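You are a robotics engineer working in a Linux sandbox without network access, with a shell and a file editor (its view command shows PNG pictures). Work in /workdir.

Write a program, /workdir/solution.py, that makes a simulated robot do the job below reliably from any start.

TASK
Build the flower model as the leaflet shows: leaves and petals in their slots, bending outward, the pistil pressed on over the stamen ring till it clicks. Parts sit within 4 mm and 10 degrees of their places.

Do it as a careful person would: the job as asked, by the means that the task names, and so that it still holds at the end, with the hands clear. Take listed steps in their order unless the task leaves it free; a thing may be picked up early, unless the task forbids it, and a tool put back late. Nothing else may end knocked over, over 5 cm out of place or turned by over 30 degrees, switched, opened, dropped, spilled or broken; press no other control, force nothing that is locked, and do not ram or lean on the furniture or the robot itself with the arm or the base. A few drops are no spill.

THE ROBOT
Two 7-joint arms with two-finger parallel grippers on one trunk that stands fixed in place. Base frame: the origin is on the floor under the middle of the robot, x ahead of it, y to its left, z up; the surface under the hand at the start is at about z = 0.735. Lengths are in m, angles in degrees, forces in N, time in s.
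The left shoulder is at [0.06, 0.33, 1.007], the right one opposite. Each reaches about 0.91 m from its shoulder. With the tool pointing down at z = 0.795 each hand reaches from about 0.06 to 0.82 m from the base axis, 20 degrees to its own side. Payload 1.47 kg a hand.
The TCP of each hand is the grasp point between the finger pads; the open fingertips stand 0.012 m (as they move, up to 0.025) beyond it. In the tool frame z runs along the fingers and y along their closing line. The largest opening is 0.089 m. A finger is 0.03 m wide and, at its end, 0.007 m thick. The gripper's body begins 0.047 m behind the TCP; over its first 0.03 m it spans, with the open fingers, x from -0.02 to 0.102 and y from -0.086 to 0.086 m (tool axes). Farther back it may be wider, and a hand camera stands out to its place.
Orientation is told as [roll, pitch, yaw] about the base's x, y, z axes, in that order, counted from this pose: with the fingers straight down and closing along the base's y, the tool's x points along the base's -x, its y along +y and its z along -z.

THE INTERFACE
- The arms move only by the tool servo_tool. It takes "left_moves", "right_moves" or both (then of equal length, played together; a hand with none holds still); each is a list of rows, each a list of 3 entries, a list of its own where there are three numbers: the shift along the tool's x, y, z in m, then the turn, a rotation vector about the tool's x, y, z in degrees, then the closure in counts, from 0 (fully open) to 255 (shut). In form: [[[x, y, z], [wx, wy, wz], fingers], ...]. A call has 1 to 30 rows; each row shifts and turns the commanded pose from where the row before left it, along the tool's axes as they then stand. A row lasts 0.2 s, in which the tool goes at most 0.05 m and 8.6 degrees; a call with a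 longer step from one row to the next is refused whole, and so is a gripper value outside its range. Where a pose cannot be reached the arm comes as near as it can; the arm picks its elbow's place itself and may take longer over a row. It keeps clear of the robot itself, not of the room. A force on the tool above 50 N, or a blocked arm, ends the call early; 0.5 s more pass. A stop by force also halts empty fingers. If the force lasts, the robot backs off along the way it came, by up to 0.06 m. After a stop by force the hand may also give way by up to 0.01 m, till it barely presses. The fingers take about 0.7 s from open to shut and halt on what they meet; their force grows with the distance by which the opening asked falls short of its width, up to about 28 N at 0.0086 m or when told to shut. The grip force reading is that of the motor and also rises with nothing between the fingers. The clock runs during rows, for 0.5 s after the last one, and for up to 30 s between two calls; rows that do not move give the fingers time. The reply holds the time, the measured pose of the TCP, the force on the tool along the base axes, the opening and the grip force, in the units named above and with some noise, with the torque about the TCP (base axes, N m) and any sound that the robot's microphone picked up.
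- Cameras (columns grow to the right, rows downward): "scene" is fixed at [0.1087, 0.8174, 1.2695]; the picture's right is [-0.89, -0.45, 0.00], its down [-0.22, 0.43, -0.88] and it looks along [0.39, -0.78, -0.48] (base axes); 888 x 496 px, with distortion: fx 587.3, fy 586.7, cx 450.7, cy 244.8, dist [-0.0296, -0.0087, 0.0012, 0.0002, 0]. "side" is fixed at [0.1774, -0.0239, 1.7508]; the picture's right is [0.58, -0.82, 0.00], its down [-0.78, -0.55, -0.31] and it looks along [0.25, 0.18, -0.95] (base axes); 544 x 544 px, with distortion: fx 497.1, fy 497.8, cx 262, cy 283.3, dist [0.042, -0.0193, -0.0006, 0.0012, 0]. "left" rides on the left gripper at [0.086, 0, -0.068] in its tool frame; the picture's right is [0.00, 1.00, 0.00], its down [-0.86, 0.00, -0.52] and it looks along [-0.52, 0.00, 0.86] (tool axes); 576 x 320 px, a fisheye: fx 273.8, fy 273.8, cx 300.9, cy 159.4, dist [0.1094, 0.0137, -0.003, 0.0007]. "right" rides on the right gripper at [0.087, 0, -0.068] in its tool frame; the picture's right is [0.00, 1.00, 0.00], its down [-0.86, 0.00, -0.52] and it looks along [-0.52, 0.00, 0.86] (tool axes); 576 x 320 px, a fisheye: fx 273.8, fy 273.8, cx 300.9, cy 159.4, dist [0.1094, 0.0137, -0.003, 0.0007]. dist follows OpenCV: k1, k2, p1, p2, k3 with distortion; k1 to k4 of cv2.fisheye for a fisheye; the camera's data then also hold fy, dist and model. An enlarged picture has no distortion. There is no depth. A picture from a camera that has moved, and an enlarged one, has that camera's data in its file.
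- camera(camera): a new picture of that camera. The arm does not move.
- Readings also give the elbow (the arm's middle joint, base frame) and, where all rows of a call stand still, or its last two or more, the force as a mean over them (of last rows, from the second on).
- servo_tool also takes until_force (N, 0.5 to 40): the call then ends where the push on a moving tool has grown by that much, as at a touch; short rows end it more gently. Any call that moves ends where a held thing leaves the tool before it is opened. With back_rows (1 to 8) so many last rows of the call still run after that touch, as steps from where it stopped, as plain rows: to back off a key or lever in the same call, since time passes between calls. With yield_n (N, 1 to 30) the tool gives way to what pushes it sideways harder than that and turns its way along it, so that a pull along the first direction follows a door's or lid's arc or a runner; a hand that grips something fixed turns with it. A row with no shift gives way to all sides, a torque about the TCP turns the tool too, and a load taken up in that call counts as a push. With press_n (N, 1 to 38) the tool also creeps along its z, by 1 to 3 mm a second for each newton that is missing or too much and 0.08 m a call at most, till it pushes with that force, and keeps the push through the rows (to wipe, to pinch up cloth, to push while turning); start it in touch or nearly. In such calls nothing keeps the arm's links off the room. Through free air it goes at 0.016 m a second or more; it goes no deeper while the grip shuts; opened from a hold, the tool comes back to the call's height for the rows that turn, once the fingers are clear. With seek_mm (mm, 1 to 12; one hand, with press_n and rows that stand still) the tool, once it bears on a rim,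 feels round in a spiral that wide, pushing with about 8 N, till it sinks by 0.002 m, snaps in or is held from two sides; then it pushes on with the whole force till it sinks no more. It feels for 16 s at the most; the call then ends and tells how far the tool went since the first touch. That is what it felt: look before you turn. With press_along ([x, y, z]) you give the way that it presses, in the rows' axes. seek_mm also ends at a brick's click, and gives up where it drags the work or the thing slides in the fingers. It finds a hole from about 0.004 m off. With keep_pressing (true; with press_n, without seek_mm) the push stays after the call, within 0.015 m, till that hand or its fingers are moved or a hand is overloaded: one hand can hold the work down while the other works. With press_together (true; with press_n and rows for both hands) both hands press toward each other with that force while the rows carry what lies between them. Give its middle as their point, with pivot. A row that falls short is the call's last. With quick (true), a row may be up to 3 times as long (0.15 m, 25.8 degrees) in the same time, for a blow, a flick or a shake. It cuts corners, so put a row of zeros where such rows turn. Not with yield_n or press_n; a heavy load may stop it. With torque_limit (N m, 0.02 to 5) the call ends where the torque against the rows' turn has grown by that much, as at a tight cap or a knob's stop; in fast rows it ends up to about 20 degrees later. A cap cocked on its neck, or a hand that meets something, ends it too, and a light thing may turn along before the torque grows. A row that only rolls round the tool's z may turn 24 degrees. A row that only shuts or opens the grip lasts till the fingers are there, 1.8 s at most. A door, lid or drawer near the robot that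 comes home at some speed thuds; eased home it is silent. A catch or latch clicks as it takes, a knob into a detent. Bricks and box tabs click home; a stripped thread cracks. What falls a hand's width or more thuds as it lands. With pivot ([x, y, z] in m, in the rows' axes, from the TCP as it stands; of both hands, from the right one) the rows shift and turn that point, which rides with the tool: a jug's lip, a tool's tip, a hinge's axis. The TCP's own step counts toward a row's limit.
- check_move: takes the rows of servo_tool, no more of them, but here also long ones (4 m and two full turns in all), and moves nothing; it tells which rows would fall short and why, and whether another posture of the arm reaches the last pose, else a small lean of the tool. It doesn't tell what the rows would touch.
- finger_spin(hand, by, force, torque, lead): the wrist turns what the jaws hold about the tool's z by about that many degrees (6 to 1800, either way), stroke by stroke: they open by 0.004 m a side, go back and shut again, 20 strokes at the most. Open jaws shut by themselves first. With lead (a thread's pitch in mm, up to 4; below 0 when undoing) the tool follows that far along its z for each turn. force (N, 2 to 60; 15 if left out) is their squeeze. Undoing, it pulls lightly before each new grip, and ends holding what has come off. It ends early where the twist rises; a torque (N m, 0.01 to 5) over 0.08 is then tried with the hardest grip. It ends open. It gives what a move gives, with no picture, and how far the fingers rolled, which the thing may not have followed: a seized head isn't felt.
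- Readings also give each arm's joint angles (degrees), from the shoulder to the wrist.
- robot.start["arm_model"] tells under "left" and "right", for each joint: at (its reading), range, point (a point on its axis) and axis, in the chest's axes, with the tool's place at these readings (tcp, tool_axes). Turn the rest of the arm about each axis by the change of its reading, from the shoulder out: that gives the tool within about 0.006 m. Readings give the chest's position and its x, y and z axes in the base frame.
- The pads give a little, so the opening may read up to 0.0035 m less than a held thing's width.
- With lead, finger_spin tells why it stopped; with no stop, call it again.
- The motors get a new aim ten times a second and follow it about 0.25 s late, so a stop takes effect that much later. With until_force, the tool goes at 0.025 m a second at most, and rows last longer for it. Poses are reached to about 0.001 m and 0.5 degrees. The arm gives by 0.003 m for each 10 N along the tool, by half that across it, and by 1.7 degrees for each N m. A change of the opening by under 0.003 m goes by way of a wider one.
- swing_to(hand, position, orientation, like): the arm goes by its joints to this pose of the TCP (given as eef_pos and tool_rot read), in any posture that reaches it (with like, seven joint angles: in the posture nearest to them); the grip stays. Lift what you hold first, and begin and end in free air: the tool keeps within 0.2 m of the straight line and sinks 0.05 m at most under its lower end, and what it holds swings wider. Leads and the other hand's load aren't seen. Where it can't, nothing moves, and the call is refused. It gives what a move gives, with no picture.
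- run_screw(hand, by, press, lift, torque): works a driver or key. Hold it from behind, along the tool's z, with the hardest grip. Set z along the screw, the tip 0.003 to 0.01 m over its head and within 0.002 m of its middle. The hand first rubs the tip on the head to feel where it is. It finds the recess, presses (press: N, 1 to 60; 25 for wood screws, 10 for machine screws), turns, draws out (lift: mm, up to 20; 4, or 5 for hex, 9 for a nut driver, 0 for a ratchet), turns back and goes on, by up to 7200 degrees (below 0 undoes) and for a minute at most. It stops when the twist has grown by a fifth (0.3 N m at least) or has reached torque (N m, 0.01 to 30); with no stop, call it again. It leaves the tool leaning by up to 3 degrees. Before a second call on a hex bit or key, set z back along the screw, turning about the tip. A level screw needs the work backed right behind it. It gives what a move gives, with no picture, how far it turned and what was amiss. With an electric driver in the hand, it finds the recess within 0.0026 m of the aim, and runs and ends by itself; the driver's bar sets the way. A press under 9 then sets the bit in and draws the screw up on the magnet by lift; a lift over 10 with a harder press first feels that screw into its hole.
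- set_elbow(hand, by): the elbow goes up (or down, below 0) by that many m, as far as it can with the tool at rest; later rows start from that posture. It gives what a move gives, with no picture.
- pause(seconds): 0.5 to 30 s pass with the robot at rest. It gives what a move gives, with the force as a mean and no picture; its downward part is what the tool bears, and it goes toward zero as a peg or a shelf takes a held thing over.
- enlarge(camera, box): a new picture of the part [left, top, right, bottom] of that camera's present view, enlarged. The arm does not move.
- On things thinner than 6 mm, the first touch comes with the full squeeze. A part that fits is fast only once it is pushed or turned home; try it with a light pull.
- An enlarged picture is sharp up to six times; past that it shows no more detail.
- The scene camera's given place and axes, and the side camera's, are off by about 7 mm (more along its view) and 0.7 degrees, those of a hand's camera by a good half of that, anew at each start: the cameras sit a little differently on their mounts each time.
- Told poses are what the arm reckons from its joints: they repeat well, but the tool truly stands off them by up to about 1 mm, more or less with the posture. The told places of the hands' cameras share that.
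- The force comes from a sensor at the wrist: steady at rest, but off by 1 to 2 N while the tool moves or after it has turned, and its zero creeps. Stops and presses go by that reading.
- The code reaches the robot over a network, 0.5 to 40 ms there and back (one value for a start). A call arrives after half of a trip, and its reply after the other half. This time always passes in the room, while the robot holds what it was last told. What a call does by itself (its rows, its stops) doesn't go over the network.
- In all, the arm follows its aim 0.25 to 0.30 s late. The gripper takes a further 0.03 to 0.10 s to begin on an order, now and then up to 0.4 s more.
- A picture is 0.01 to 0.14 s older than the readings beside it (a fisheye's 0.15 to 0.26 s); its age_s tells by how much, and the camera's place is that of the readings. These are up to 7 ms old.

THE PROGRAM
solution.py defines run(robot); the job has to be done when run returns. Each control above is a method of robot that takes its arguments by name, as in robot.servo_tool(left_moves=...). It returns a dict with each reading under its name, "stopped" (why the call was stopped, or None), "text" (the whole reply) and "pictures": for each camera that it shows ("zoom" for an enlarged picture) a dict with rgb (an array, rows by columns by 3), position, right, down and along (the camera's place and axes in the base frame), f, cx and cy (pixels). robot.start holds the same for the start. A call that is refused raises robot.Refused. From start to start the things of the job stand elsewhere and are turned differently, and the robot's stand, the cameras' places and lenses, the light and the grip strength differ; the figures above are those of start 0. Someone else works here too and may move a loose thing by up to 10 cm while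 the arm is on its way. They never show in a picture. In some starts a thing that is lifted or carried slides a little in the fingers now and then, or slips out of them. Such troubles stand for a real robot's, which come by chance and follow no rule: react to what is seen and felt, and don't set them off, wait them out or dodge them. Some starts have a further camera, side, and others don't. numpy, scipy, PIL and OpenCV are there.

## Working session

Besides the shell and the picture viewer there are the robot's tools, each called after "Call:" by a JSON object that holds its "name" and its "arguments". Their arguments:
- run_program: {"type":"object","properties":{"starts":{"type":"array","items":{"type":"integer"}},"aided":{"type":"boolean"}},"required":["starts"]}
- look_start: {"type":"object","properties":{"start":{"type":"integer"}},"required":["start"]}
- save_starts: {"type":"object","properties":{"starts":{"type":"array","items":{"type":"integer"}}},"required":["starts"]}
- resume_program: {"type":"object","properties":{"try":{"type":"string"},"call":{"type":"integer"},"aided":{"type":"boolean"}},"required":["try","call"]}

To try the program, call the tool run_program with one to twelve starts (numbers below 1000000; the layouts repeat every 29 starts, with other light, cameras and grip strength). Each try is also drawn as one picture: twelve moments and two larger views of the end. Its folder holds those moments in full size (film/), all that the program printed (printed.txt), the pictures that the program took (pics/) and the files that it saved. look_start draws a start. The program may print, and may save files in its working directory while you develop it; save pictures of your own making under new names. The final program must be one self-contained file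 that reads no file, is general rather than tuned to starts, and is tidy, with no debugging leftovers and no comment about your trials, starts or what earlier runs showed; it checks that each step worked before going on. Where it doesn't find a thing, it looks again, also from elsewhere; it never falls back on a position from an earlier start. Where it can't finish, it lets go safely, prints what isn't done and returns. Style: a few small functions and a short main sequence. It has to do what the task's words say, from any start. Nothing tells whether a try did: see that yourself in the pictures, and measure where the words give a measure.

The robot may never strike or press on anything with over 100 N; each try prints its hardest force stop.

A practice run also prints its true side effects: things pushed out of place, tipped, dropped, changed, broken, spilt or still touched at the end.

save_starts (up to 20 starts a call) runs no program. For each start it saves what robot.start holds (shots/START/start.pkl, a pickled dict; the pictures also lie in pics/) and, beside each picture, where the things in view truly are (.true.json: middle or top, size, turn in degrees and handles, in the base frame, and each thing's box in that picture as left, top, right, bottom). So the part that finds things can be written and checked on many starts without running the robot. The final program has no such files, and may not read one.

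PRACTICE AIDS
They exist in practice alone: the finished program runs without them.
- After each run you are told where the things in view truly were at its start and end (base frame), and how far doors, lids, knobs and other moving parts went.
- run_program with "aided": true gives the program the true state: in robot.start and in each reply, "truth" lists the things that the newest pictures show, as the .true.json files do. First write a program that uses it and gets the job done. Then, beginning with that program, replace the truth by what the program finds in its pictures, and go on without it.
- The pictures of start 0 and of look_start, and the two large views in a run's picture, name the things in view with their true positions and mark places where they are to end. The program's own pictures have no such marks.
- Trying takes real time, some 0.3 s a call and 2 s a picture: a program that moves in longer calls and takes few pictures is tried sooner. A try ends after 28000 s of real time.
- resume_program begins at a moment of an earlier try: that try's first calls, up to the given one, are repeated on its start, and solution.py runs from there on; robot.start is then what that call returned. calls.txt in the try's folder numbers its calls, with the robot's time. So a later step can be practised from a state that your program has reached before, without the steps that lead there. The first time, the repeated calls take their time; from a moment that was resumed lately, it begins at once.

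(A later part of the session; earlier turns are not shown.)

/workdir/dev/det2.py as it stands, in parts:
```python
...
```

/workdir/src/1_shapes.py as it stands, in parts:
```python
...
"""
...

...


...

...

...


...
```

View /tmp/a.png

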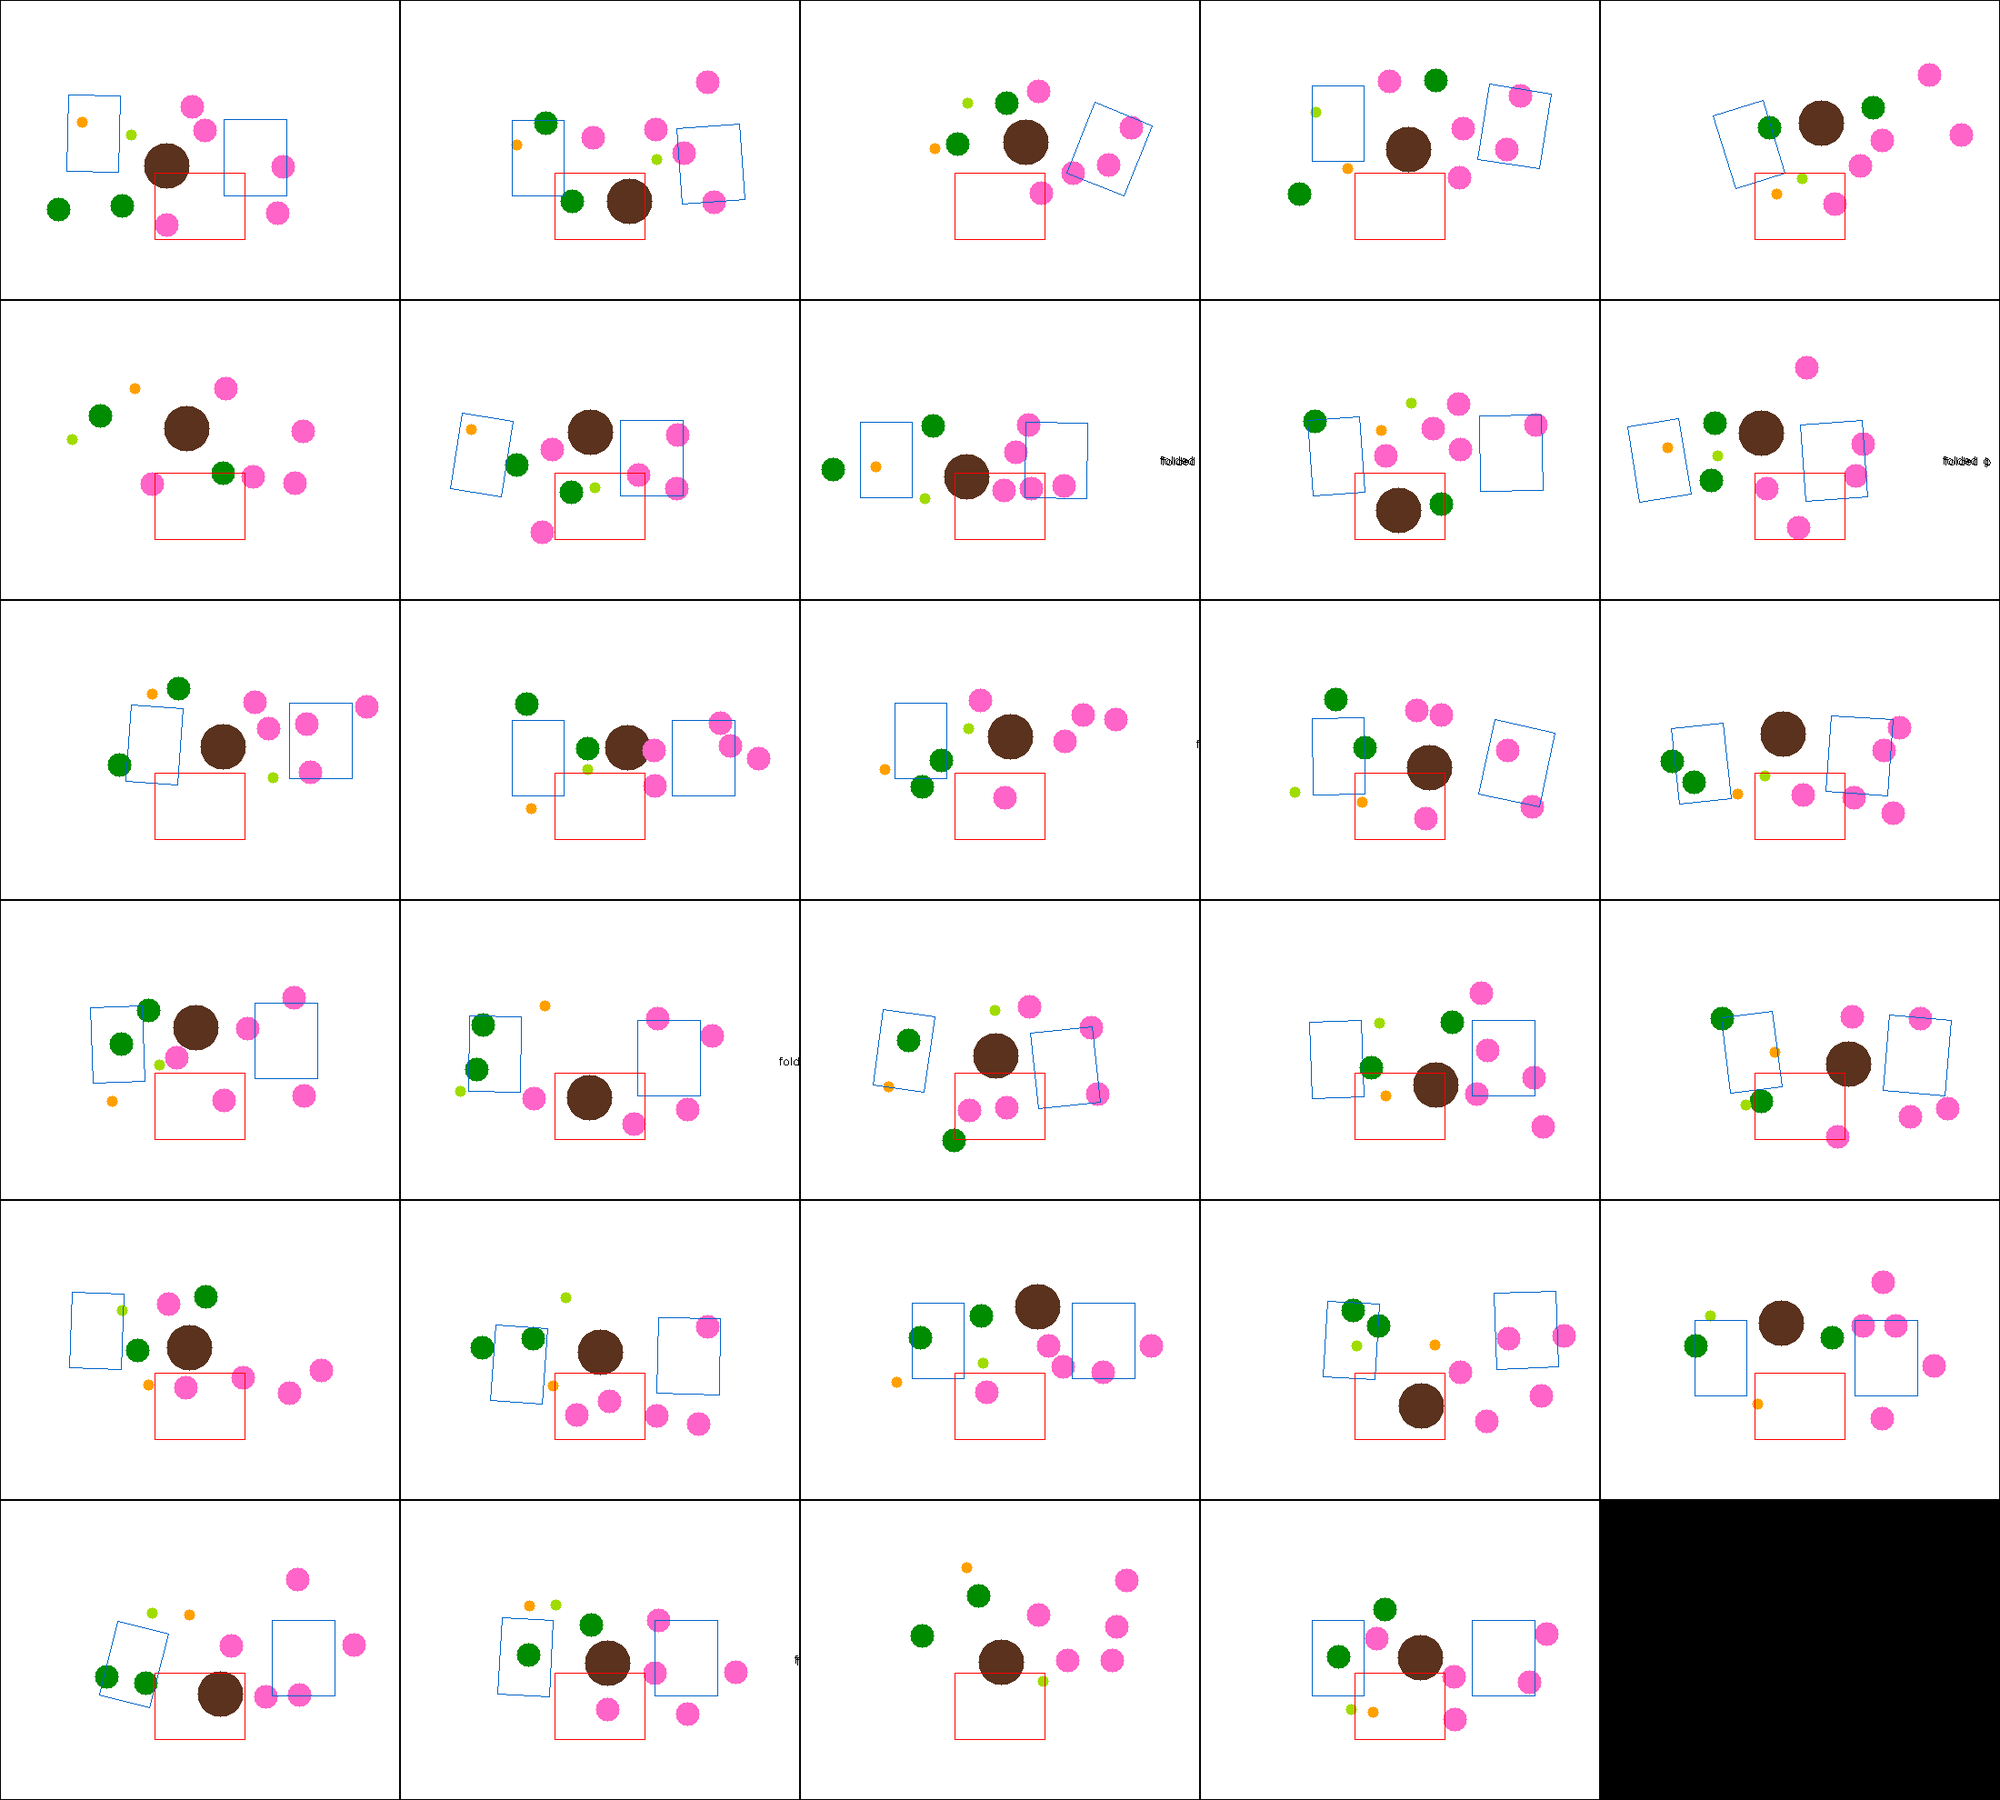

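```bash
cd /workdir && python - <<'EOF'
p='src/1_shapes.py'; s=open(p).read()
s=s.replace("tipped((0, 0), (77, 22.5))","tipped((0, 0), (77, -22.5))")
s=s.replace("from dataclasses import","from contextlib import suppress\nfrom dataclasses import")
open(p,'w').write(s)

p='src/3_arms.py'; s=open(p).read()
s="\n\n"+s.strip("\n")+"\n"
s=s.replace("        self.closure = 0\n","        self.closure, self.heard_click = 0, False\n")
s=s.replace('''    def stretch(self, poses):''','''    @property
    def holding(self):
        return self.closure == 255 and self.opening > 0.002

    def stretch(self, poses):''')
s=s.replace('''        self.readings.update(reply)
''','''        self.readings.update(reply)
        self.heard_click |= "snap" in reply["text"]
''')
s+='''
    def enlarge(self, box):
        return View(self.call("enlarge", camera=self.name, box=box)["pictures"]["zoom"], self)
'''
open(p,'w').write(s)

p='src/5_planning.py'; s=open(p).read()
s=s.replace('''    def __init__(self, contact, width, cost=0, flat=False):
        self.contact, self.width, self.flat = contact, width, flat
''','''    def __init__(self, contact, width, cost=0, flat=False, lays=()):
        self.contact, self.width, self.flat, self.lays = contact, width, flat, lays
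''')
s=s.replace('''PINCHES = {
''','''# A blade that lies on its back is taken by its tab and toppled over its tip.
TAB_PINCH = Pinch(pose((0, 0, 0.008)), 0.014, lays=tipped((125, 0), (135, 0)))
PINCHES = {
''')
s=s.replace("Pinch(pose((0.0075, 0, 0.058)), 0.037)],","Pinch(pose((0.0075, 0, 0.058)), 0.037), TAB_PINCH],")
s=s.replace("0.008, 1, flat=True)],","0.008, 1, flat=True), TAB_PINCH],")
s=s.replace("frames = [pinch.squeezed(rest) for rest in kind.rests if pinch.fits(rest)]","frames = pinch.lays or [pinch.squeezed(rest) for rest in kind.rests if pinch.fits(rest)]")
s=s.replace('''    for hold in np.flatnonzero(quick.min(0) < np.inf):''','''    opening = pinch.width + (0.014 if pinch.flat else 0.002)
    for hold in np.flatnonzero((quick.min(0) < np.inf) & (pinch is not TAB_PINCH)):''')
s=s.replace("tools[goal, hold], pinch.width + 0.002)","tools[goal, hold], opening)")
i=s.index("class Planner:")
s=s[:i]+'''class Planner:
    """Chooses a grasp on one of some like parts, and where to lay it if it needs a new grip."""

    def __init__(self, bench, parts, goals, lane):
        self.bench, self.parts = bench, parts
        kind, obstacles, places = parts[0].kind, bench.obstacles(parts), bench.free_places(lane)
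        self.seating, self.lying, self.onward, self.detour = {}, {}, {}, {}
        for pinch in PINCHES[kind]:
            lying = self.lying[pinch] = lying_poses(kind, pinch, places)
            reach = {hand: ease(hand, lying[:, None] @ pinch.holds, pinch.width) for hand in bench.hands}
            for hand in bench.hands:
                self.seating[hand, pinch] = seating_costs(hand, pinch, goals, obstacles)
            onward = [(reach[hand] + pinch.costs + self.seating[hand, pinch]).min(1) for hand in reach]
            self.onward[pinch] = np.minimum(np.min(onward, 0), 20)
            for hand in bench.hands:
                self.detour[hand, pinch] = REGRASP + (reach[hand] + self.onward[pinch][:, None]).min(0)

    def options(self, part, may_seat):
        for pinch, spin, skew in product(PINCHES[part.kind], part.kind.spins, (0, 20, -20, 40, -40)):
            if not pinch.fits(part.pose @ spin):
                continue
            frame = pinch.squeezed(part.pose @ spin)
            frame = about((frame @ pinch.contact)[:3, 3], turn("z", skew)) @ frame
            for hand in self.bench.hands:
                direct = self.seating[hand, pinch] + (0 if may_seat and not skew else np.inf)
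                detour = self.detour[hand, pinch] + (skew / 25) ** 2
                costs = pinch.costs + ease(hand, frame @ pinch.holds, pinch.width) + np.minimum(direct, detour)
                for index in np.flatnonzero(costs < np.inf):
                    hold = pinch.holds[index]
                    yield costs[index], Grasp(hand, part, pinch, hold, frame @ hold, 0,
                                              direct[index] < detour[index])

    def grasp(self, may_seat):
        def check(grasp):
            width, best = grasp.pinch.width, (np.inf, None)
            for margin, penalty in ((0.007, 0), (0.0035, 0.6)):
                tool, opening = straddle(grasp.part, grasp.tool, width, margin)
                cost = penalty + obstacles[grasp.part].cost(grasp.hand, tool, width, opening)
                if cost < best[0]:
                    best = cost, replace(grasp, tool=tool, opening=opening)
            return best[0] + self.bench.doubt(grasp.tool), best[1]

        obstacles = {part: self.bench.obstacles([part]) for part in self.parts}
        options = [option for part in self.parts for option in self.options(part, may_seat)]
        return cheapest(options, check, f"no way to grip the {self.parts[0].kind.name}")

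    def place(self, grasp):
        """The tool pose that lays a held part down where it is best taken up again."""
        tools = self.lying[grasp.pinch] @ grasp.hold
        costs = ease(grasp.hand, raised(tools, 0.002), grasp.pinch.width) + self.onward[grasp.pinch]
        obstacles = self.bench.obstacles([grasp.part])
        with suppress(Setback):
            return cheapest(zip(costs, tools), lambda tool: (obstacles.cost(grasp.hand, tool, 0.065), tool))
        return grasp.tool


def handy(stand):
    """Whether the arms reach all seats: the stand is near, and its leaf slots point fore and aft."""
    x, y, _ = stand.pose[:3, 3]
    return 0.34 < x < 0.59 and abs(y) < 0.15 and abs(stand.pose[1, 0]) < 0.25


def plan_site(bench):
    """A handy pose for the stand, the lane that leads there, and the parts that lie in it."""
    def lane(site):
        return np.linspace(bench.stand.pose[:3, 3], site[:3, 3], 12)

    def room(site):
        return np.array([cdist(lane(site)[4:, :2], rim).min(1) for rim in rims]).reshape(-1, 8)

    def in_lane(site):
        return (room(site) < np.linspace(0.072, 0.09, 8)).any(1)

    def cost(site):
        crowding = np.clip((0.15 - room(site)[:, -1]) / 0.06, 0, 1) ** 2
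        return (in_lane(site).sum() + 0.5 * crowding.sum() + bench.doubt(site)
                + (norm(site[:2, 3] - (0.45, 0)) / 0.11) ** 2)

    rims = [part.points[::5, :2] for part in bench.loose()]
    heading = turn("z", 0 if bench.stand.pose[0, 0] > 0 else 180)
    sites = [pose(spot) @ heading for spot in bench.roomy if 0.36 < spot[0] < 0.56 and abs(spot[1]) < 0.12]
    if not sites:
        raise Setback("no room for the stand")
    site = min(sites, key=cost)
    return site, lane(site), [part for part, blocks in zip(bench.loose(), in_lane(site)) if blocks]


def plan_carry(bench, site):
    """A grasp on the stand's peg with which one arm can take it to the site without a change of posture."""
    def check(grasp):
        way = [between(stand.pose, site, share) @ grasp.hold for share in np.linspace(0, 1, 5)]
        costs, joints, _ = zip(*map(grasp.hand.posture, way))
        if max(costs) == np.inf or abs(np.diff(joints, axis=0)).max() > 45:
            return np.inf, None
        return max(costs) + obstacles.cost(grasp.hand, grasp.tool, grasp.opening) + bench.doubt(grasp.tool), grasp

    stand, obstacles = bench.stand, bench.obstacles([])
    options = [(cost, Grasp(hand, stand, pinch, hold, stand.pose @ hold, 0.03, False))
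               for hand, pinch in product(bench.hands, PINCHES[STAND])
               for hold, cost in zip(pinch.holds, 4 * pinch.costs + sum(
                   ease(hand, frame @ pinch.holds, pinch.width) for frame in (stand.pose, site)))]
    return cheapest(options, check, "no way to grip the stand")
'''
s=s.replace('''def cheapest(options, check, most=500):''','''def cheapest(options, check, complaint=""):''').replace("[:most]:","[:4000]:")
s=s.replace('''            best, result = quick + rest, outcome
    return result''','''            best, result = quick + rest, outcome
    if result is None:
        raise Setback(complaint)
    note("   cost", best)
    return result''')
s=s.replace('''    pose: np.ndarray
    depth: float
''','''    pose: np.ndarray
    depth: float

    def goals(self, site):
        return [site @ self.pose @ spin for spin in self.kind.spins]

    def holds(self, part, stand):
        """Whether a part sits here: its foot all the way in, upright, and a blade bending outward."""
        off = inv(stand.pose @ self.pose) @ part.pose
        middle = self.kind.body.middle
        shift = carry(off, middle) - middle
        return (part.kind is self.kind and abs(shift[2]) < 0.003 and norm(shift) < 0.006
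                and off[2, 2] > np.cos(np.radians(10)))
''')
open(p,'w').write(s)
EOF
cat > src/6_bench.py <<'EOF'


# ---------------------------------------------------------------- keeping track

VANTAGES = ((0.45, 0.22), (0.56, 0.2), (0.36, 0.4))
STEADY = slack((0.002, 0.002, 0.0002), (0.01, 0.01, 0.3))
SHAKE = slack(0.0003, 0.02)


class Bench:
    """The two hands, and what is known of the things on the table."""

    def __init__(self, robot):
        readings = dict(robot.start)
        self.hands = [Hand(robot, name, readings) for name in ("left", "right")]
        self.stand = self.clutter = self.roomy = None
        self.parts, self.tried = [], []
        self.calibrated = self.clicked = False

    @property
    def things(self):
        return [self.stand] + self.parts

    def seated(self):
        """The parts that are in place, by their seats. The pistil counts once it has clicked."""
        return {seat: part for seat, part in product(SEATS, self.parts)
                if seat.holds(part, self.stand) and (self.clicked or part.kind is not PISTIL)}

    def loose(self):
        return [part for part in self.parts if part not in self.seated().values()]

    def empty_seats(self):
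        return [seat for seat in SEATS if seat not in self.seated()]

    def obstacles(self, but):
        return Obstacles(np.concatenate([self.clutter] + [t.points for t in self.things if t not in but]))

    def free_places(self, lane):
        """A few handy spots of bare table, off the lane that is kept for the stand."""
        taken = np.concatenate([thing.points[::5, :2] for thing in self.things])
        free = self.roomy[(cdist(self.roomy[:, :2], taken).min(1) > 0.075) & (cdist(self.roomy, lane).min(1) > 0.18)]
        if not len(free):
            raise Setback("no free place on the table")
        wishes = [(x, y * side) for x, y in ((0.42, 0.28), (0.33, 0.15), (0.56, 0.12)) for side in (1, -1)]
        return free[np.unique(cdist(wishes, free[:, :2]).argmin(1))]

    def doubt(self, frame):
        """A cost for trying again what has just been tried."""
        return sum(1.5 for other in self.tried if np.less(apart(frame, other), (0.025, 25)).all())

    def look(self, target, radius):
        """A view of a ball from each hand."""
        views = [hand.enlarge(hand.zoom_box(np.array(target), radius)) for hand in self.hands]
        for view, hand in product(views, self.hands):
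            view.hide(hand)
        return views

    def face(self, eye, target, top):
        """Puts both cameras at a viewpoint; `eye` is the left one's, `target` has one point for each."""
        for hand, aim in sorted(zip(self.hands, target), key=lambda pair: pair[0].side * pair[0].pose[1, 3]):
            hand.swing(hand.viewpoint(np.multiply(eye, (1, hand.side, 1)), aim, top))
        hand.servo(hand.still(1))

    def sight_fingers(self):
        """Finds how each camera sits on its hand from the open fingertips."""
        sightings = []
        for hand in self.hands:
            seen = sight(Thing(FINGERS, hand.pose), [hand.enlarge([160, 170, 440, 320])])
            fit(seen, {hand.mount: slack(0.005, 0.3)}, 60)
            sightings += seen
        return sightings

    def settle_stand(self, views, fingers):
        """Fits the stand and what sits on it, and with `fingers` the cameras' mounts; gives the match."""
        before, riders = self.stand.pose, self.parts
        free = {self.stand: ON_TABLE} | {view.shake: SHAKE for view in views}
        free |= {hand.mount: slack(0.004, 0.5) for hand in self.hands if fingers}
        seen = sight(self.stand, views, riders)
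        fit(seen + fingers, free, 30)
        for part in riders:
            part.pose = self.stand.pose @ inv(before) @ part.pose
        self.parts = [part for part in riders if self.follow({part: LOOSE}, views, 12) > 0.5]
        note("stand", self.stand.pose[:3, 3], np.degrees(np.arctan2(*self.stand.pose[1::-1, 0])), match(seen))
        return match(seen)

    def follow(self, free, views, reach=25):
        """Fits things anew; gives the poorest match that one of them has in its best view."""
        sightings = [sight(thing, views, self.things) for thing in free]
        fit(sum(sightings, []), free | {view.shake: SHAKE for view in views}, reach)
        note("follow", [(t.kind.name, np.round(t.middle * 1e3, 1).tolist(), [f"{s.matched:.0f}/{s.expected:.0f}" for s in seen]) for t, seen in zip(free, sightings)], sightings)
        return min(max(match([one]) for one in seen) for seen in sightings)

    def survey(self, vantage):
        """Looks the table over from above, and the stand from above and from both sides."""
        x, y = VANTAGES[vantage % len(VANTAGES)]
        self.face((x, y, 1.35), [(x + 0.01, 0.77 * y * side, TABLE) for side in (1, -1)], (1, 0, 0))
        fingers = [] if self.calibrated else self.sight_fingers()
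        tiles = [view for side in (1, -1) for view in self.look((x + 0.15, (y + 0.04) * side, TABLE), 0.33)]
        self.parts = list(self.seated().values())
        self.locate_stand(tiles)
        centre = self.stand.pose[:3, 3] + (0, 0, 0.09)
        views = self.look(centre, 0.12)
        self.face((0.4, 0.5, 1.13), [centre, centre], (0, 0, -1))
        if self.settle_stand(views + self.look(centre, 0.12), fingers) < 0.45:
            raise Setback("the stand is not where it seemed to be")
        self.calibrated = True
        for kind in (PETAL, PISTIL, LEAF, RING):
            for _ in range(count(SEATS, kind) - count(self.parts, kind)):
                self.parts += filter(None, [find(kind, tiles, self.things)])
        self.clutter, self.roomy = clutter(tiles)
        note("survey", [(p.kind.name, np.round(p.middle * 1e3).astype(int).tolist()) for p in self.loose()], "seated", [SEATS.index(s) for s in self.seated()], self)

    def locate_stand(self, tiles):
        """Finds the stand at first, and again if it has been moved."""
        found = find(STAND, tiles, [])
        if self.stand is None and found is None:
            raise Setback("the stand is not in sight")
        if self.stand is None:
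            self.stand = found
        elif found and self.follow({self.stand: STEADY}, tiles, 8) < 0.6:
            for part in self.parts:
                part.pose = found.pose @ inv(self.stand.pose) @ part.pose
            self.stand = found

    def measure(self, free, target, radius):
        """Takes a close look at things (thing: slack) with both cameras."""
        if self.follow(free, self.look(target, radius)) < 0.5:
            raise Setback(f"the {' or '.join(thing.kind.name for thing in free)} is not where it should be")


def count(items, kind):
    return sum(item.kind is kind for item in items)
EOF
cat > src/7_actions.py <<'EOF'


# ---------------------------------------------------------------- handling

FEELING_ABOUT = ((0, 0), (0, 0), (1.2, 0), (-1.2, 0), (0, 1.2), (0, -1.2))
MOST_SETBACKS = 10
MOST_ROUNDS = 70


def take(bench, grasp):
    """Goes down to a thing, looks whether it still lies there, and shuts the fingers on it."""
    hand, thing = grasp.hand, grasp.part
    note("take", hand.name, thing.kind.name, thing.middle, grasp)
    bench.tried.append(grasp.tool)
    hand.swing(hand.gate(grasp.tool), grasp.tool)
    hand.grip(grasp.opening)
    hand.move(standoff(grasp.tool), until_force=8)
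    before = thing.pose
    bench.measure({thing: ON_TABLE if thing.kind is STAND else LOOSE}, thing.middle, 0.08)
    contact = (grasp.tool @ inv(grasp.hold) @ grasp.pinch.contact)[:3, 3]
    shift = carry(thing.pose @ inv(before), contact) - contact
    note("   shift", shift * 1e3, apart(before, thing.pose)[1])
    if norm(shift) > 0.008 or apart(before, thing.pose)[1] > 20:
        raise Setback(f"the {thing.kind.name} has moved")
    tool = pose(shift) @ grasp.tool
    lowest = carry(tool, hand_corners(grasp.pinch.width))[..., 2].min()
    tool = raised(tool, max(TABLE + MM - lowest, 0))
    hand.slide(tool, 0.005, until_force=5)
    if apart(hand.pose, tool)[0] > 0.004:
        raise Setback(f"the fingers met something beside the {thing.kind.name}")
    hand.grip(0)
    note("   width", hand.opening)
    if not hand.holding:
        raise Setback(f"the fingers missed the {thing.kind.name}")


def lift(hand):
    if hand.pose[2, 3] < CRUISE - 0.04:
        hand.move(raised(hand.pose, 0.04), 0.008, until_force=8)
        hand.move(hand.gate(hand.pose))


def leave(hand, opening):
    tool = hand.pose
    hand.grip(opening)
    hand.move(standoff(tool), 0.008)
    hand.move(hand.gate(tool))


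def lay_down(hand, tool):
    lift(hand)
    hand.swing(hand.gate(tool), tool)
    for height, step in ((0.012, 0.03), (0, 0.002)):
        if hand.slide(raised(tool, height), step, until_force=4)["stopped"]:
            break
    leave(hand, 0.065)


def aim(bench, hand, part, seat):
    """The tool pose that puts a held part, as last seen, in a seat."""
    goal = bench.stand.pose @ seat.pose
    if part.kind.symmetry > 1:
        spin = inv(goal) @ part.pose
        goal = goal @ turn("z", np.degrees(np.arctan2(spin[1, 0], spin[0, 0])))
    return goal @ inv(part.pose) @ hand.pose


def bring_over(bench, grasp, seats):
    """Swings a held part over the seat that suits its grip best, and sees how it sits in the fingers."""
    hand, part, obstacles = grasp.hand, grasp.part, bench.obstacles([grasp.part])
    opening = grasp.pinch.width + 0.002
    options = [(ease(hand, goal[None] @ grasp.hold, opening)[0], seat, goal @ grasp.hold)
               for seat in seats for goal in seat.goals(bench.stand.pose)]
    seat, tool = cheapest(options, lambda seat, tool: (obstacles.cost(hand, tool, opening), (seat, tool)),
                          f"the way to the {part.kind.name}'s seat is blocked")
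    lift(hand)
    hand.swing(hand.gate(tool), tool)
    hand.servo(hand.still(1))
    part.pose = hand.pose @ inv(grasp.hold)
    bench.measure({part: LOOSE}, part.middle, 0.075)
    note("   seat", SEATS.index(seat), "in hand", np.array(apart(tool, aim(bench, hand, part, seat))), "gap", obstacles.gap(aim(bench, hand, part, seat), opening))
    tool = aim(bench, hand, part, seat)
    if obstacles.gap(tool, opening) < -0.002 or hand.posture(tool)[0] == np.inf:
        raise Setback(f"the {part.kind.name} sits badly in the fingers")
    return seat


def steer(bench, hand, part, tool, step, force):
    """Moves a held part near the stand, and looks at the two."""
    hold = inv(part.pose) @ hand.pose
    hand.slide(tool, step, until_force=force)
    if not hand.holding:
        raise Setback(f"the {part.kind.name} slipped out")
    part.pose = hand.pose @ inv(hold)
    bench.measure({part: slack(0.003, 4), bench.stand: STEADY}, (2 * part.middle + bench.stand.middle) / 3, 0.1)


def click(hand, tool):
    """Presses the pistil home; if no click is heard, a light pull tells whether it is fast."""
    if not hand.heard_click:
        hand.slide(raised(tool, -0.006), 0.001, until_force=15)
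    return hand.heard_click


def insert(bench, hand, part, seat):
    """Lowers a held part into its seat till it is seen to sit there."""
    for offset in FEELING_ABOUT:
        steer(bench, hand, part, raised(aim(bench, hand, part, seat), seat.depth + 0.012), 0.03, 6)
        hold, hand.heard_click = inv(part.pose) @ hand.pose, False
        aside = (bench.stand.pose @ seat.pose)[:3, :2] @ offset * MM
        tool = pose(aside) @ aim(bench, hand, part, seat)
        note("   hover error", (hand.pose - tool)[:3, 3] * 1e3, apart(hand.pose, tool)[1])
        hand.slide(raised(tool, seat.depth + 0.003), 0.003, until_force=4)
        hand.slide(raised(tool, -MM), 0.001, until_force=3.5)
        if part.kind is PISTIL:
            bench.clicked = click(hand, tool)
        part.pose = hand.pose @ inv(hold)
        note("   left to go", (hand.pose - tool)[:3, 3] * 1e3, hand.readings[hand.name + "_contact_force"])
        bench.measure({part: slack(0.003, 4), bench.stand: STEADY}, (2 * part.middle + bench.stand.middle) / 3, 0.1)
        note("   sits", (inv(bench.stand.pose @ seat.pose) @ part.pose)[:3, 3] * 1e3, (inv(bench.stand.pose @ seat.pose) @ part.pose)[:2, 2] * 57.3)
        if seat in bench.seated():
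            return
        hold = inv(part.pose) @ hand.pose
        hand.slide(raised(hand.pose, 0.012), 0.003, until_force=5)
        part.pose = hand.pose @ inv(hold)
    raise Setback(f"the {part.kind.name} does not go in")


def release(bench, hand, part):
    """Opens the fingers as far as the neighbours let them, and draws back."""
    obstacles = bench.obstacles([part])
    openings = np.minimum(hand.opening + np.array([0.028, 0.02, 0.014, 0.008, 0.004]), WIDEST)
    leave(hand, next((o for o in openings if obstacles.gap(hand.pose, o) > 0.0015), openings[-1]))


def add_part(bench):
    """Seats a part of the leaflet's next step, or else lays it down so that it can be."""
    seats = [seat for seat in bench.empty_seats() if seat.step == bench.empty_seats()[0].step]
    parts = [part for part in bench.loose() if part.kind is seats[0].kind]
    if not parts:
        raise Setback(f"no {seats[0].kind.name} is in sight")
    goals = [goal for seat in seats for goal in seat.goals(bench.stand.pose)]
    planner = Planner(bench, parts, goals, [bench.stand.pose[:3, 3]])
    grasp = planner.grasp(may_seat=True)
    take(bench, grasp)
    try:
        if grasp.direct:
            insert(bench, grasp.hand, grasp.part, bring_over(bench, grasp, seats))
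            release(bench, grasp.hand, grasp.part)
            bench.tried.clear()
    finally:
        if grasp.hand.holding:
            lay_down(grasp.hand, planner.place(grasp))


def fetch_stand(bench):
    """Lays aside a part that is in the stand's way, or else carries the stand low to a handy site."""
    site, lane, blocking = plan_site(bench)
    note("site", site[:3, 3], [p.kind.name for p in blocking])
    bench.tried.append(site)
    if blocking:
        goals = [goal for seat in SEATS if seat.kind is blocking[0].kind for goal in seat.goals(site)]
        planner = Planner(bench, blocking[:1], goals[:3], lane)
        grasp = planner.grasp(may_seat=False)
        take(bench, grasp)
        lay_down(grasp.hand, planner.place(grasp))
    else:
        grasp = plan_carry(bench, site)
        riders = list(bench.seated().values()) + [bench.stand]
        points = bench.obstacles(riders).points
        height = points[cdist(points[:, :2], lane[:, :2]).min(1) < 0.07, 2].max(initial=TABLE) - TABLE + 0.01
        take(bench, grasp)
        hand, hold = grasp.hand, inv(bench.stand.pose) @ grasp.hand.pose
        hand.move(raised(hand.pose, height), 0.003)
        hand.move(raised(site @ hold, height), 0.012, until_force=6)
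        hand.slide(site @ hold, 0.002, until_force=8)
        for thing in riders:
            thing.pose = site @ inv(bench.stand.pose) @ thing.pose
        leave(hand, grasp.opening)
    bench.tried.clear()


def withdraw(hand):
    """After a setback: sets down what the hand still holds, and takes the hand up into free air."""
    with suppress(Setback):
        if hand.holding:
            hand.slide(raised(hand.pose, TABLE + 0.03 - hand.pose[2, 3]), 0.02, until_force=3)
            hand.grip(hand.opening + 0.015)
        if hand.pose[2, 3] < CRUISE - 0.06:
            hand.slide(standoff(hand.pose), 0.008, until_force=10)
        if hand.pose[2, 3] < CRUISE - 0.01:
            hand.slide(hand.gate(hand.pose), 0.03)


def run(robot):
    bench = Bench(robot)
    setbacks = 0
    for _ in range(MOST_ROUNDS):
        try:
            bench.survey(vantage=max(setbacks - 1, 0))
            if not bench.empty_seats():
                print("The flower is built.")
                return
            if handy(bench.stand) or count(bench.seated(), RING):
                add_part(bench)
            else:
                fetch_stand(bench)
            setbacks = 0
        except Setback as setback:
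            print(f"Setback: {setback}")
            note("SETBACK", setback)
            for hand in bench.hands:
                withdraw(hand)
            setbacks += 1
            if setbacks == MOST_SETBACKS:
                break
    print("Not done:", ", ".join(f"{seat.kind.name} of step {seat.step}" for seat in bench.empty_seats()))
EOF
cat > dev/rec.py <<'EOF'


# ======== dev recorder
import pickle as _pk, time as _tm, traceback as _tb
_LOG = []; _TXT = []; _STATES = []; _PICS = []
def _fmt(x):
    if isinstance(x, (np.ndarray, float, np.floating)): return str(np.round(np.float64(x), 4 if np.abs(x).max() < 1.5 else 1).tolist())
    if isinstance(x, Grasp):
        k = int(np.abs(x.pinch.holds - x.hold).sum((1, 2)).argmin())
        w = list(product(range(-175, 180, 10), (0, 180), (-7, 0, 7), (5, 10)))[k]
        return f"w={x.pinch.width} way={w} tilt={np.degrees(np.arccos(-x.tool[2, 2])):.0f} open={x.opening:.3f} direct={x.direct}"
    if isinstance(x, Bench):
        _STATES.append(dict(call=len(_LOG), things=[(t.kind.name, t.pose) for t in x.things], clutter=np.float32(x.clutter), roomy=x.roomy, mounts=[h.mount.pose for h in x.hands], clicked=x.clicked, tried=list(x.tried)))
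        return f"state{len(_STATES) - 1}"
    if isinstance(x, list) and x and isinstance(x[0], list) and x[0] and isinstance(x[0][0], Sighting):
        ims = {}
        for s in sum(x, []):
            im = ims.setdefault(id(s.view), np.uint8(np.clip(s.view.light * 170 * (1.1, 1, .85), 0, 255))[..., ::-1].copy())
            for q in s.view.project(s.outline()[0])[0]: cv2.circle(im, tuple(np.int32(q * 16).tolist()), 14, (255, 255, 0), -1, cv2.LINE_AA, 4)
        h = max(i.shape[0] for i in ims.values()); name = f"f{len(_PICS)}"
        _PICS.append(cv2.imencode('.jpg', np.hstack([np.pad(i, ((0, h - i.shape[0]), (0, 0), (0, 0))) for i in ims.values()]), [1, 80])[1])
        return name
    return str(x)
def note(*a):
    _TXT.append(f"[{len(_LOG)} {_LOG[-1][3] if _LOG else 0}] " + " ".join(map(_fmt, a)))
class _Rec:
    def __init__(s, r): s.r = r; s.start = r.start; s.Refused = r.Refused; s.t = 0
    def __getattr__(s, n):
        def f(**k):
            try: o = getattr(s.r, n)(**k)
            except s.r.Refused as e:
                _LOG.append((n, k, str(e), s.t)); note('REFUSED', n, e); raise
            s.t = o.get('clock', s.t)
            c = dict(o); c['pictures'] = {a: {x: y for x, y in p.items() if x != 'rgb'} for a, p in o['pictures'].items()}
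            _LOG.append((n, k, c, s.t))
            for l in o['text'].split('\n'):
                if n not in ('enlarge', 'camera') and not l.startswith(('left_', 'right_', 'clock', 'chest', 'left joints', 'right joints', 'stops so far')): note('   >>', l[:150])
            return o
        return f
_run = run
def run(robot):
    t = _tm.process_time()
    try: _run(_Rec(robot))
    except Exception: note(_tb.format_exc()); raise
    finally:
        note('cpu', _tm.process_time() - t)
        _pk.dump((dict(robot.start), _LOG), open('log.pkl', 'wb')); open('notes.txt', 'w').write('\n'.join(_TXT) + '\n')
        _pk.dump((_STATES, _PICS), open('states.pkl', 'wb'))
EOF
cat > dev/plan1.py <<'EOF'
from load import *
import time
S=lib(); exec(open('rec.py').read(),S.__dict__); globals().update({k:v for k,v in S.__dict__.items() if k[0]!='_'})
SC=pickle.load(open('scenes.pkl','rb')); K={k.name:k for k in(STAND,LEAF,RING,PISTIL,PETAL)}
s,L,idx=load('009_start203')
for run in sorted(SC)[int(sys.argv[1])::2]:
    th,cl,ro=SC[run]; b=Bench(Stub(s)); T=[Thing(K[n],p) for n,p,_ in th]; b.stand,b.parts,b.clutter,b.roomy=T[0],T[1:],cl,ro; b.clicked=True
    print(run); t0=time.time()
    def lay(pl,g):
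        P=pl.place(g)@inv(g.hold)
        if g.pinch.flat:
            best=min(((apart(g.pinch.squeezed(turn('z',y)@r),P)[1],y,i) for y in range(0,360,10) for i,r in enumerate(g.part.kind.rests) if g.pinch.fits(r)))
            F=turn('z',best[1])@g.part.kind.rests[best[2]]; F=pose(carry(P,g.part.kind.body.middle)-carry(F,g.part.kind.body.middle))@F; P=raised(F,TABLE-.002-carry(F,g.part.kind.body.points)[:,2].min())
        g.part.pose=P; return P[:2,3]
    try:
      for r in range(24):
        if not b.empty_seats(): break
        if not handy(b.stand):
            site,lane,bl=plan_site(b)
            if bl:
                pl=Planner(b,bl[:1],[g for q in SEATS if q.kind is bl[0].kind for g in q.goals(site)][:3],lane); g=pl.grasp(False); print('  aside',g.part.kind.name,S._TXT[-1][-5:],lay(pl,g))
            else:
                g=plan_carry(b,site); print('  stand',b.stand.pose[:2,3],site[:2,3],S._fmt(g)[:45],S._TXT[-1][-5:]); b.stand.pose=site
            continue
        seats=[q for q in b.empty_seats() if q.step==b.empty_seats()[0].step]
        pl=Planner(b,[p for p in b.loose() if p.kind is seats[0].kind],[g for q in seats for g in q.goals(b.stand.pose)],[b.stand.pose[:3,3]]); g=pl.grasp(True); c=S._TXT[-1].split()[-1]
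        print('  ',g.part.kind.name[:3],'D' if g.direct else 'r',c[:3],S._fmt(g)[5:].split(' open')[0].replace(' ','').replace('way=','').replace('tilt=',''),end=';')
        if g.direct:
            ob=b.obstacles([g.part]); q=min(seats,key=lambda q:min(ease(g.hand,G[None]@g.hold,g.pinch.width)[0]+ob.cost(g.hand,G@g.hold,g.pinch.width+.002) for G in q.goals(b.stand.pose)))
            g.part.pose=b.stand.pose@q.pose@turn('y',3*(q.kind.symmetry==1))
        else: lay(pl,g)
    except Setback as e: print('  SETBACK',e,[p.middle for p in b.loose() if p.kind is seats[0].kind])
    print('  %.0fs'%(time.time()-t0),flush=True)
EOF
cd dev; (OMP_NUM_THREADS=1 timeout 560 python plan1.py 0 > a.txt 2>&1 & OMP_NUM_THREADS=1 timeout 560 python plan1.py 1 > b.txt 2>&1; wait; cat a.txt b.txt)
```

```text
/workdir/runs/009_start203
  stand [0.57 0.1 ] [ 0.41 -0.07] w=0.008 way=(5, 180, 0, 10) tilt=5 open=0.030 .2246
   lea D 4.2 08(35,0,7,5)67;   lea r 6.6 08(105,0,0,5)4;   lea r 6.7 08(85,0,0,5)15;   lea r 6.6 08(85,0,0,5)15;   lea r 6.7 08(85,0,0,5)15;   lea r 6.6 08(85,0,0,5)15;   lea r 6.7 08(85,0,0,5)15;   lea r 6.6 08(85,0,0,5)15;   lea r 6.7 08(85,0,0,5)15;   lea r 6.6 08(85,0,0,5)15;   lea r 6.7 08(85,0,0,5)15;   lea r 6.6 08(85,0,0,5)15;   lea r 6.7 08(85,0,0,5)15;   lea r 6.6 08(85,0,0,5)15;   lea r 6.7 08(85,0,0,5)15;   lea r 6.6 08(85,0,0,5)15;   lea r 6.7 08(85,0,0,5)15;   lea r 6.6 08(85,0,0,5)15;   lea r 6.7 08(85,0,0,5)15;   lea r 6.6 08(85,0,0,5)15;   lea r 6.7 08(85,0,0,5)15;   lea r 6.6 08(85,0,0,5)15;   lea r 6.7 08(85,0,0,5)15;  24s
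/workdir/runs/009_start207
  aside pistil t 2.0 [0.49 0.27]
  aside stamen ring t 2.0 [0.58 0.31]
  stand [ 0.7  -0.06] [0.43 0.06] w=0.008 way=(5, 180, 0, 10) tilt=5 open=0.030 .4979
   lea D 4.2 08(-65,0,7,5)34;   lea r 6.3 08(105,0,0,5)4;   lea r 5.1 08(95,0,0,5)5;   lea r 5.1 08(95,0,0,5)5;   lea r 5.1 08(95,0,0,5)5;   lea r 5.1 08(95,0,0,5)5;   lea r 5.1 08(95,0,0,5)5;   lea r 5.1 08(95,0,0,5)5;   lea r 5.1 08(95,0,0,5)5;   lea r 5.1 08(95,0,0,5)5;   lea r 5.1 08(95,0,0,5)5;   lea r 5.1 08(95,0,0,5)5;   lea r 5.1 08(95,0,0,5)5;   lea r 5.1 08(95,0,0,5)5;   lea r 5.1 08(95,0,0,5)5;   lea r 5.1 08(95,0,0,5)5;   lea r 5.1 08(95,0,0,5)5;   lea r 5.1 08(95,0,0,5)5;   lea r 5.1 08(95,0,0,5)5;   lea r 5.1 08(95,0,0,5)5;   lea r 5.1 08(95,0,0,5)5;  24s
/workdir/runs/009_start209
  aside pistil t 2.1 [ 0.39 -0.22]
  stand [0.67 0.03] [ 0.41 -0.03] w=0.008 way=(-5, 0, 0, 10) tilt=5 open=0.030  .3227
   lea r 4.7 08(-95,180,0,10)1;   lea r 4.9 08(-95,0,0,5)5;   lea r 4.9 08(-95,0,0,5)5;   lea r 4.9 08(-95,0,0,5)5;   lea r 4.9 08(-95,0,0,5)5;   lea r 4.9 08(-95,0,0,5)5;   lea r 4.9 08(-95,0,0,5)5;   lea r 4.9 08(-95,0,0,5)5;   lea r 4.9 08(-95,0,0,5)5;   lea r 4.9 08(-95,0,0,5)5;   lea r 4.9 08(-95,0,0,5)5;   lea r 4.9 08(-95,0,0,5)5;   lea r 4.9 08(-95,0,0,5)5;   lea r 4.9 08(-95,0,0,5)5;   lea r 4.9 08(-95,0,0,5)5;   lea r 4.9 08(-95,0,0,5)5;   lea r 4.9 08(-95,0,0,5)5;   lea r 4.9 08(-95,0,0,5)5;   lea r 4.9 08(-95,0,0,5)5;   lea r 4.9 08(-95,0,0,5)5;   lea r 4.9 08(-95,0,0,5)5;   lea r 4.9 08(-95,0,0,5)5;  34s
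/workdir/runs/009_start211
  stand [0.44 0.01] [0.41 0.04] w=0.008 way=(-5, 180, 0, 10) tilt=5 open=0.03 0.227
   lea r 5.2 08(95,0,0,5)8;   lea r 4.9 08(95,0,0,5)5;   lea r 4.9 08(95,0,0,5)5;   lea r 4.9 08(95,0,0,5)5;   lea r 4.9 08(95,0,0,5)5;   lea r 4.9 08(95,0,0,5)5;   lea r 4.9 08(95,0,0,5)5;   lea r 4.9 08(95,0,0,5)5;   lea r 4.9 08(95,0,0,5)5;   lea r 4.9 08(95,0,0,5)5;   lea r 4.9 08(95,0,0,5)5;   lea r 4.9 08(95,0,0,5)5;   lea r 4.9 08(95,0,0,5)5;   lea r 4.9 08(95,0,0,5)5;   lea r 4.9 08(95,0,0,5)5;   lea r 4.9 08(95,0,0,5)5;   lea r 4.9 08(95,0,0,5)5;   lea r 4.9 08(95,0,0,5)5;   lea r 4.9 08(95,0,0,5)5;   lea r 4.9 08(95,0,0,5)5;   lea r 4.9 08(95,0,0,5)5;   lea r 4.9 08(95,0,0,5)5;   lea r 4.9 08(95,0,0,5)5;  37s
/workdir/runs/009_start213
  stand [ 0.63 -0.07] [ 0.45 -0.01] w=0.008 way=(-5, 180, 0, 10) tilt=5 open=0.03 .2134
   lea r 4.4 08(105,0,0,10)0;   lea D 4.9 08(35,0,7,5)65;   lea r 7.5 08(115,180,7,5)18;   lea D 4.8 08(35,0,7,5)65;   sta D 0.2 44(25,0,0,10)26;   pis D 0.0 19(5,0,0,10)5;   pet D 1.2 51(-45,180,0,5)23;   pet D 3.7 51(-55,0,7,5)11;   pet r 5.3 51(-75,0,0,10)11;   pet r 4.4 51(-65,0,0,10)1;   pet D 2.4 51(-45,0,7,5)21;   pet r 6.3 51(-55,0,0,5)15;   pet D 2.6 51(-45,0,7,5)21;   pet r 7.9 51(-65,0,0,5)8;   pet D 2.6 51(-45,0,7,5)21;  20s
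/workdir/runs/009_start215
  aside petal t 2.4 [0.39 0.18]
  stand [ 0.66 -0.03] [ 0.45 -0.01] w=0.008 way=(-5, 0, 0, 10) tilt=5 open=0.030  .2165
   lea r 5.0 08(95,0,0,5)14;   lea r 4.9 08(95,0,0,5)5;   lea D 4.0 08(35,0,7,5)65;   lea r 7.0 37(-55,0,-7,5)13;   lea r 5.1 37(-55,0,0,10)11;   lea r 5.1 37(-55,0,0,10)11;   lea r 5.1 37(-55,0,0,10)11;   lea r 5.1 37(-55,0,0,10)11;   lea r 5.1 37(-55,0,0,10)11;   lea r 5.1 37(-55,0,0,10)11;   lea r 5.1 37(-55,0,0,10)11;   lea r 5.1 37(-55,0,0,10)11;   lea r 5.1 37(-55,0,0,10)11;   lea r 5.1 37(-55,0,0,10)11;   lea r 5.1 37(-55,0,0,10)11;   lea r 5.1 37(-55,0,0,10)11;   lea r 5.1 37(-55,0,0,10)11;   lea r 5.1 37(-55,0,0,10)11;   lea r 5.1 37(-55,0,0,10)11;   lea r 5.1 37(-55,0,0,10)11;   lea r 5.1 37(-55,0,0,10)11;   lea r 5.1 37(-55,0,0,10)11;  30s
/workdir/runs/009_start204
  stand [ 0.47 -0.09] [ 0.47 -0.05] w=0.008 way=(5, 180, 0, 10) tilt=5 open=0.030 .2134
   lea r 4.4 08(105,0,0,10)1;   lea r 4.9 08(95,0,0,5)5;   lea D 5.0 08(35,0,7,5)65;  SETBACK no way to grip the leaf [array([0.7 , 0.16, 0.74])]
  6s
/workdir/runs/009_start208
  aside leaf t 3.5 [ 0.36 -0.26]
  stand [0.68 0.04] [ 0.43 -0.01] w=0.008 way=(-5, 0, 0, 10) tilt=5 open=0.030  .3847
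   lea r 4.9 08(-95,0,0,5)5;   lea r 4.9 08(-95,0,0,5)5;   lea r 4.9 08(-95,0,0,5)5;   lea r 4.9 08(-95,0,0,5)5;   lea r 4.9 08(-95,0,0,5)5;   lea r 4.9 08(-95,0,0,5)5;   lea r 4.9 08(-95,0,0,5)5;   lea r 4.9 08(-95,0,0,5)5;   lea r 4.9 08(-95,0,0,5)5;   lea r 4.9 08(-95,0,0,5)5;   lea r 4.9 08(-95,0,0,5)5;   lea r 4.9 08(-95,0,0,5)5;   lea r 4.9 08(-95,0,0,5)5;   lea r 4.9 08(-95,0,0,5)5;   lea r 4.9 08(-95,0,0,5)5;   lea r 4.9 08(-95,0,0,5)5;   lea r 4.9 08(-95,0,0,5)5;   lea r 4.9 08(-95,0,0,5)5;   lea r 4.9 08(-95,0,0,5)5;   lea r 4.9 08(-95,0,0,5)5;   lea r 4.9 08(-95,0,0,5)5;   lea r 4.9 08(-95,0,0,5)5;  39s
/workdir/runs/009_start210
  stand [0.54 0.1 ] [0.39 0.1 ] w=0.008 way=(5, 0, 0, 10) tilt=5 open=0.030 d .2222
   lea r 5.0 08(95,0,0,5)3;   lea r 4.9 08(95,0,0,5)5;   lea r 4.9 08(95,0,0,5)5;   lea r 4.9 08(95,0,0,5)5;   lea r 4.9 08(95,0,0,5)5;   lea r 4.9 08(95,0,0,5)5;   lea r 4.9 08(95,0,0,5)5;   lea r 4.9 08(95,0,0,5)5;   lea r 4.9 08(95,0,0,5)5;   lea r 4.9 08(95,0,0,5)5;   lea r 4.9 08(95,0,0,5)5;   lea r 4.9 08(95,0,0,5)5;   lea r 4.9 08(95,0,0,5)5;   lea r 4.9 08(95,0,0,5)5;   lea r 4.9 08(95,0,0,5)5;   lea r 4.9 08(95,0,0,5)5;   lea r 4.9 08(95,0,0,5)5;   lea r 4.9 08(95,0,0,5)5;   lea r 4.9 08(95,0,0,5)5;   lea r 4.9 08(95,0,0,5)5;   lea r 4.9 08(95,0,0,5)5;   lea r 4.9 08(95,0,0,5)5;   lea r 4.9 08(95,0,0,5)5;  32s
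/workdir/runs/009_start212
  aside petal t 2.4 [0.37 0.25]
  stand [0.67 0.11] [0.49 0.08] w=0.008 way=(5, 180, 0, 10) tilt=5 open=0.030 .2069
   lea r 5.0 08(95,0,-7,10)2;   lea r 5.0 08(85,0,0,5)15;   lea r 5.1 08(85,0,0,5)15;   lea r 4.9 08(95,0,0,5)5;   lea D 4.3 08(35,0,7,5)65;   lea r 5.1 08(-105,0,0,5)4;   lea r 4.9 08(-95,0,0,5)5;   lea r 4.9 08(-95,0,0,5)5;   lea r 4.9 08(-95,0,0,5)5;   lea r 4.9 08(-95,0,0,5)5;   lea r 4.9 08(-95,0,0,5)5;   lea r 4.9 08(-95,0,0,5)5;   lea r 4.9 08(-95,0,0,5)5;   lea r 4.9 08(-95,0,0,5)5;   lea r 4.9 08(-95,0,0,5)5;   lea r 4.9 08(-95,0,0,5)5;   lea r 4.9 08(-95,0,0,5)5;   lea r 4.9 08(-95,0,0,5)5;   lea r 4.9 08(-95,0,0,5)5;   lea r 4.9 08(-95,0,0,5)5;   lea r 4.9 08(-95,0,0,5)5;   lea r 4.9 08(-95,0,0,5)5;  20s
/workdir/runs/009_start214
  stand [ 0.63 -0.08] [ 0.41 -0.01] w=0.008 way=(5, 180, 0, 10) tilt=5 open=0.030 0.218
   lea r 4.5 08(95,0,0,10)0;   lea D 3.9 08(35,0,7,5)65;   lea r 5.5 08(125,0,-7,10)27;   lea r 5.9 08(85,0,0,5)15;   lea r 5.8 08(85,0,0,5)15;   lea D 4.7 08(35,0,7,5)65;   sta D 0.0 44(-5,180,0,10)5;   pis D 0.0 19(-5,0,0,10)4;   pet D 0.2 51(-25,180,0,10)25;   pet D 0.6 51(-35,0,-7,10)31;   pet r 4.9 51(-75,0,0,5)7;   pet D 2.6 51(-45,180,-7,5)21;   pet r 7.8 51(-85,0,-7,5)20;   pet D 2.4 51(-45,0,7,5)21;  SETBACK no way to grip the petal [array([ 0.63, -0.38,  0.74])]
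  19s
/workdir/runs/009_start216
  stand [ 0.57 -0.08] [ 0.54 -0.03] w=0.008 way=(-5, 0, 0, 10) tilt=5 open=0.030  .2097
   lea r 4.8 08(-75,0,-7,10)23;   lea D 5.1 08(-35,180,7,5)65;   lea r 6.3 08(105,180,7,5)5;   lea r 5.3 08(95,0,0,5)5;   lea r 5.3 08(95,0,0,5)5;   lea r 5.3 08(95,0,0,5)5;   lea r 5.3 08(95,0,0,5)5;   lea r 5.3 08(95,0,0,5)5;   lea r 5.3 08(95,0,0,5)5;   lea r 5.3 08(95,0,0,5)5;   lea r 5.3 08(95,0,0,5)5;   lea r 5.3 08(95,0,0,5)5;   lea r 5.3 08(95,0,0,5)5;   lea r 5.3 08(95,0,0,5)5;   lea r 5.3 08(95,0,0,5)5;   lea r 5.3 08(95,0,0,5)5;   lea r 5.3 08(95,0,0,5)5;   lea r 5.3 08(95,0,0,5)5;   lea r 5.3 08(95,0,0,5)5;   lea r 5.3 08(95,0,0,5)5;   lea r 5.3 08(95,0,0,5)5;   lea r 5.3 08(95,0,0,5)5;   lea r 5.3 08(95,0,0,5)5;  15s
```

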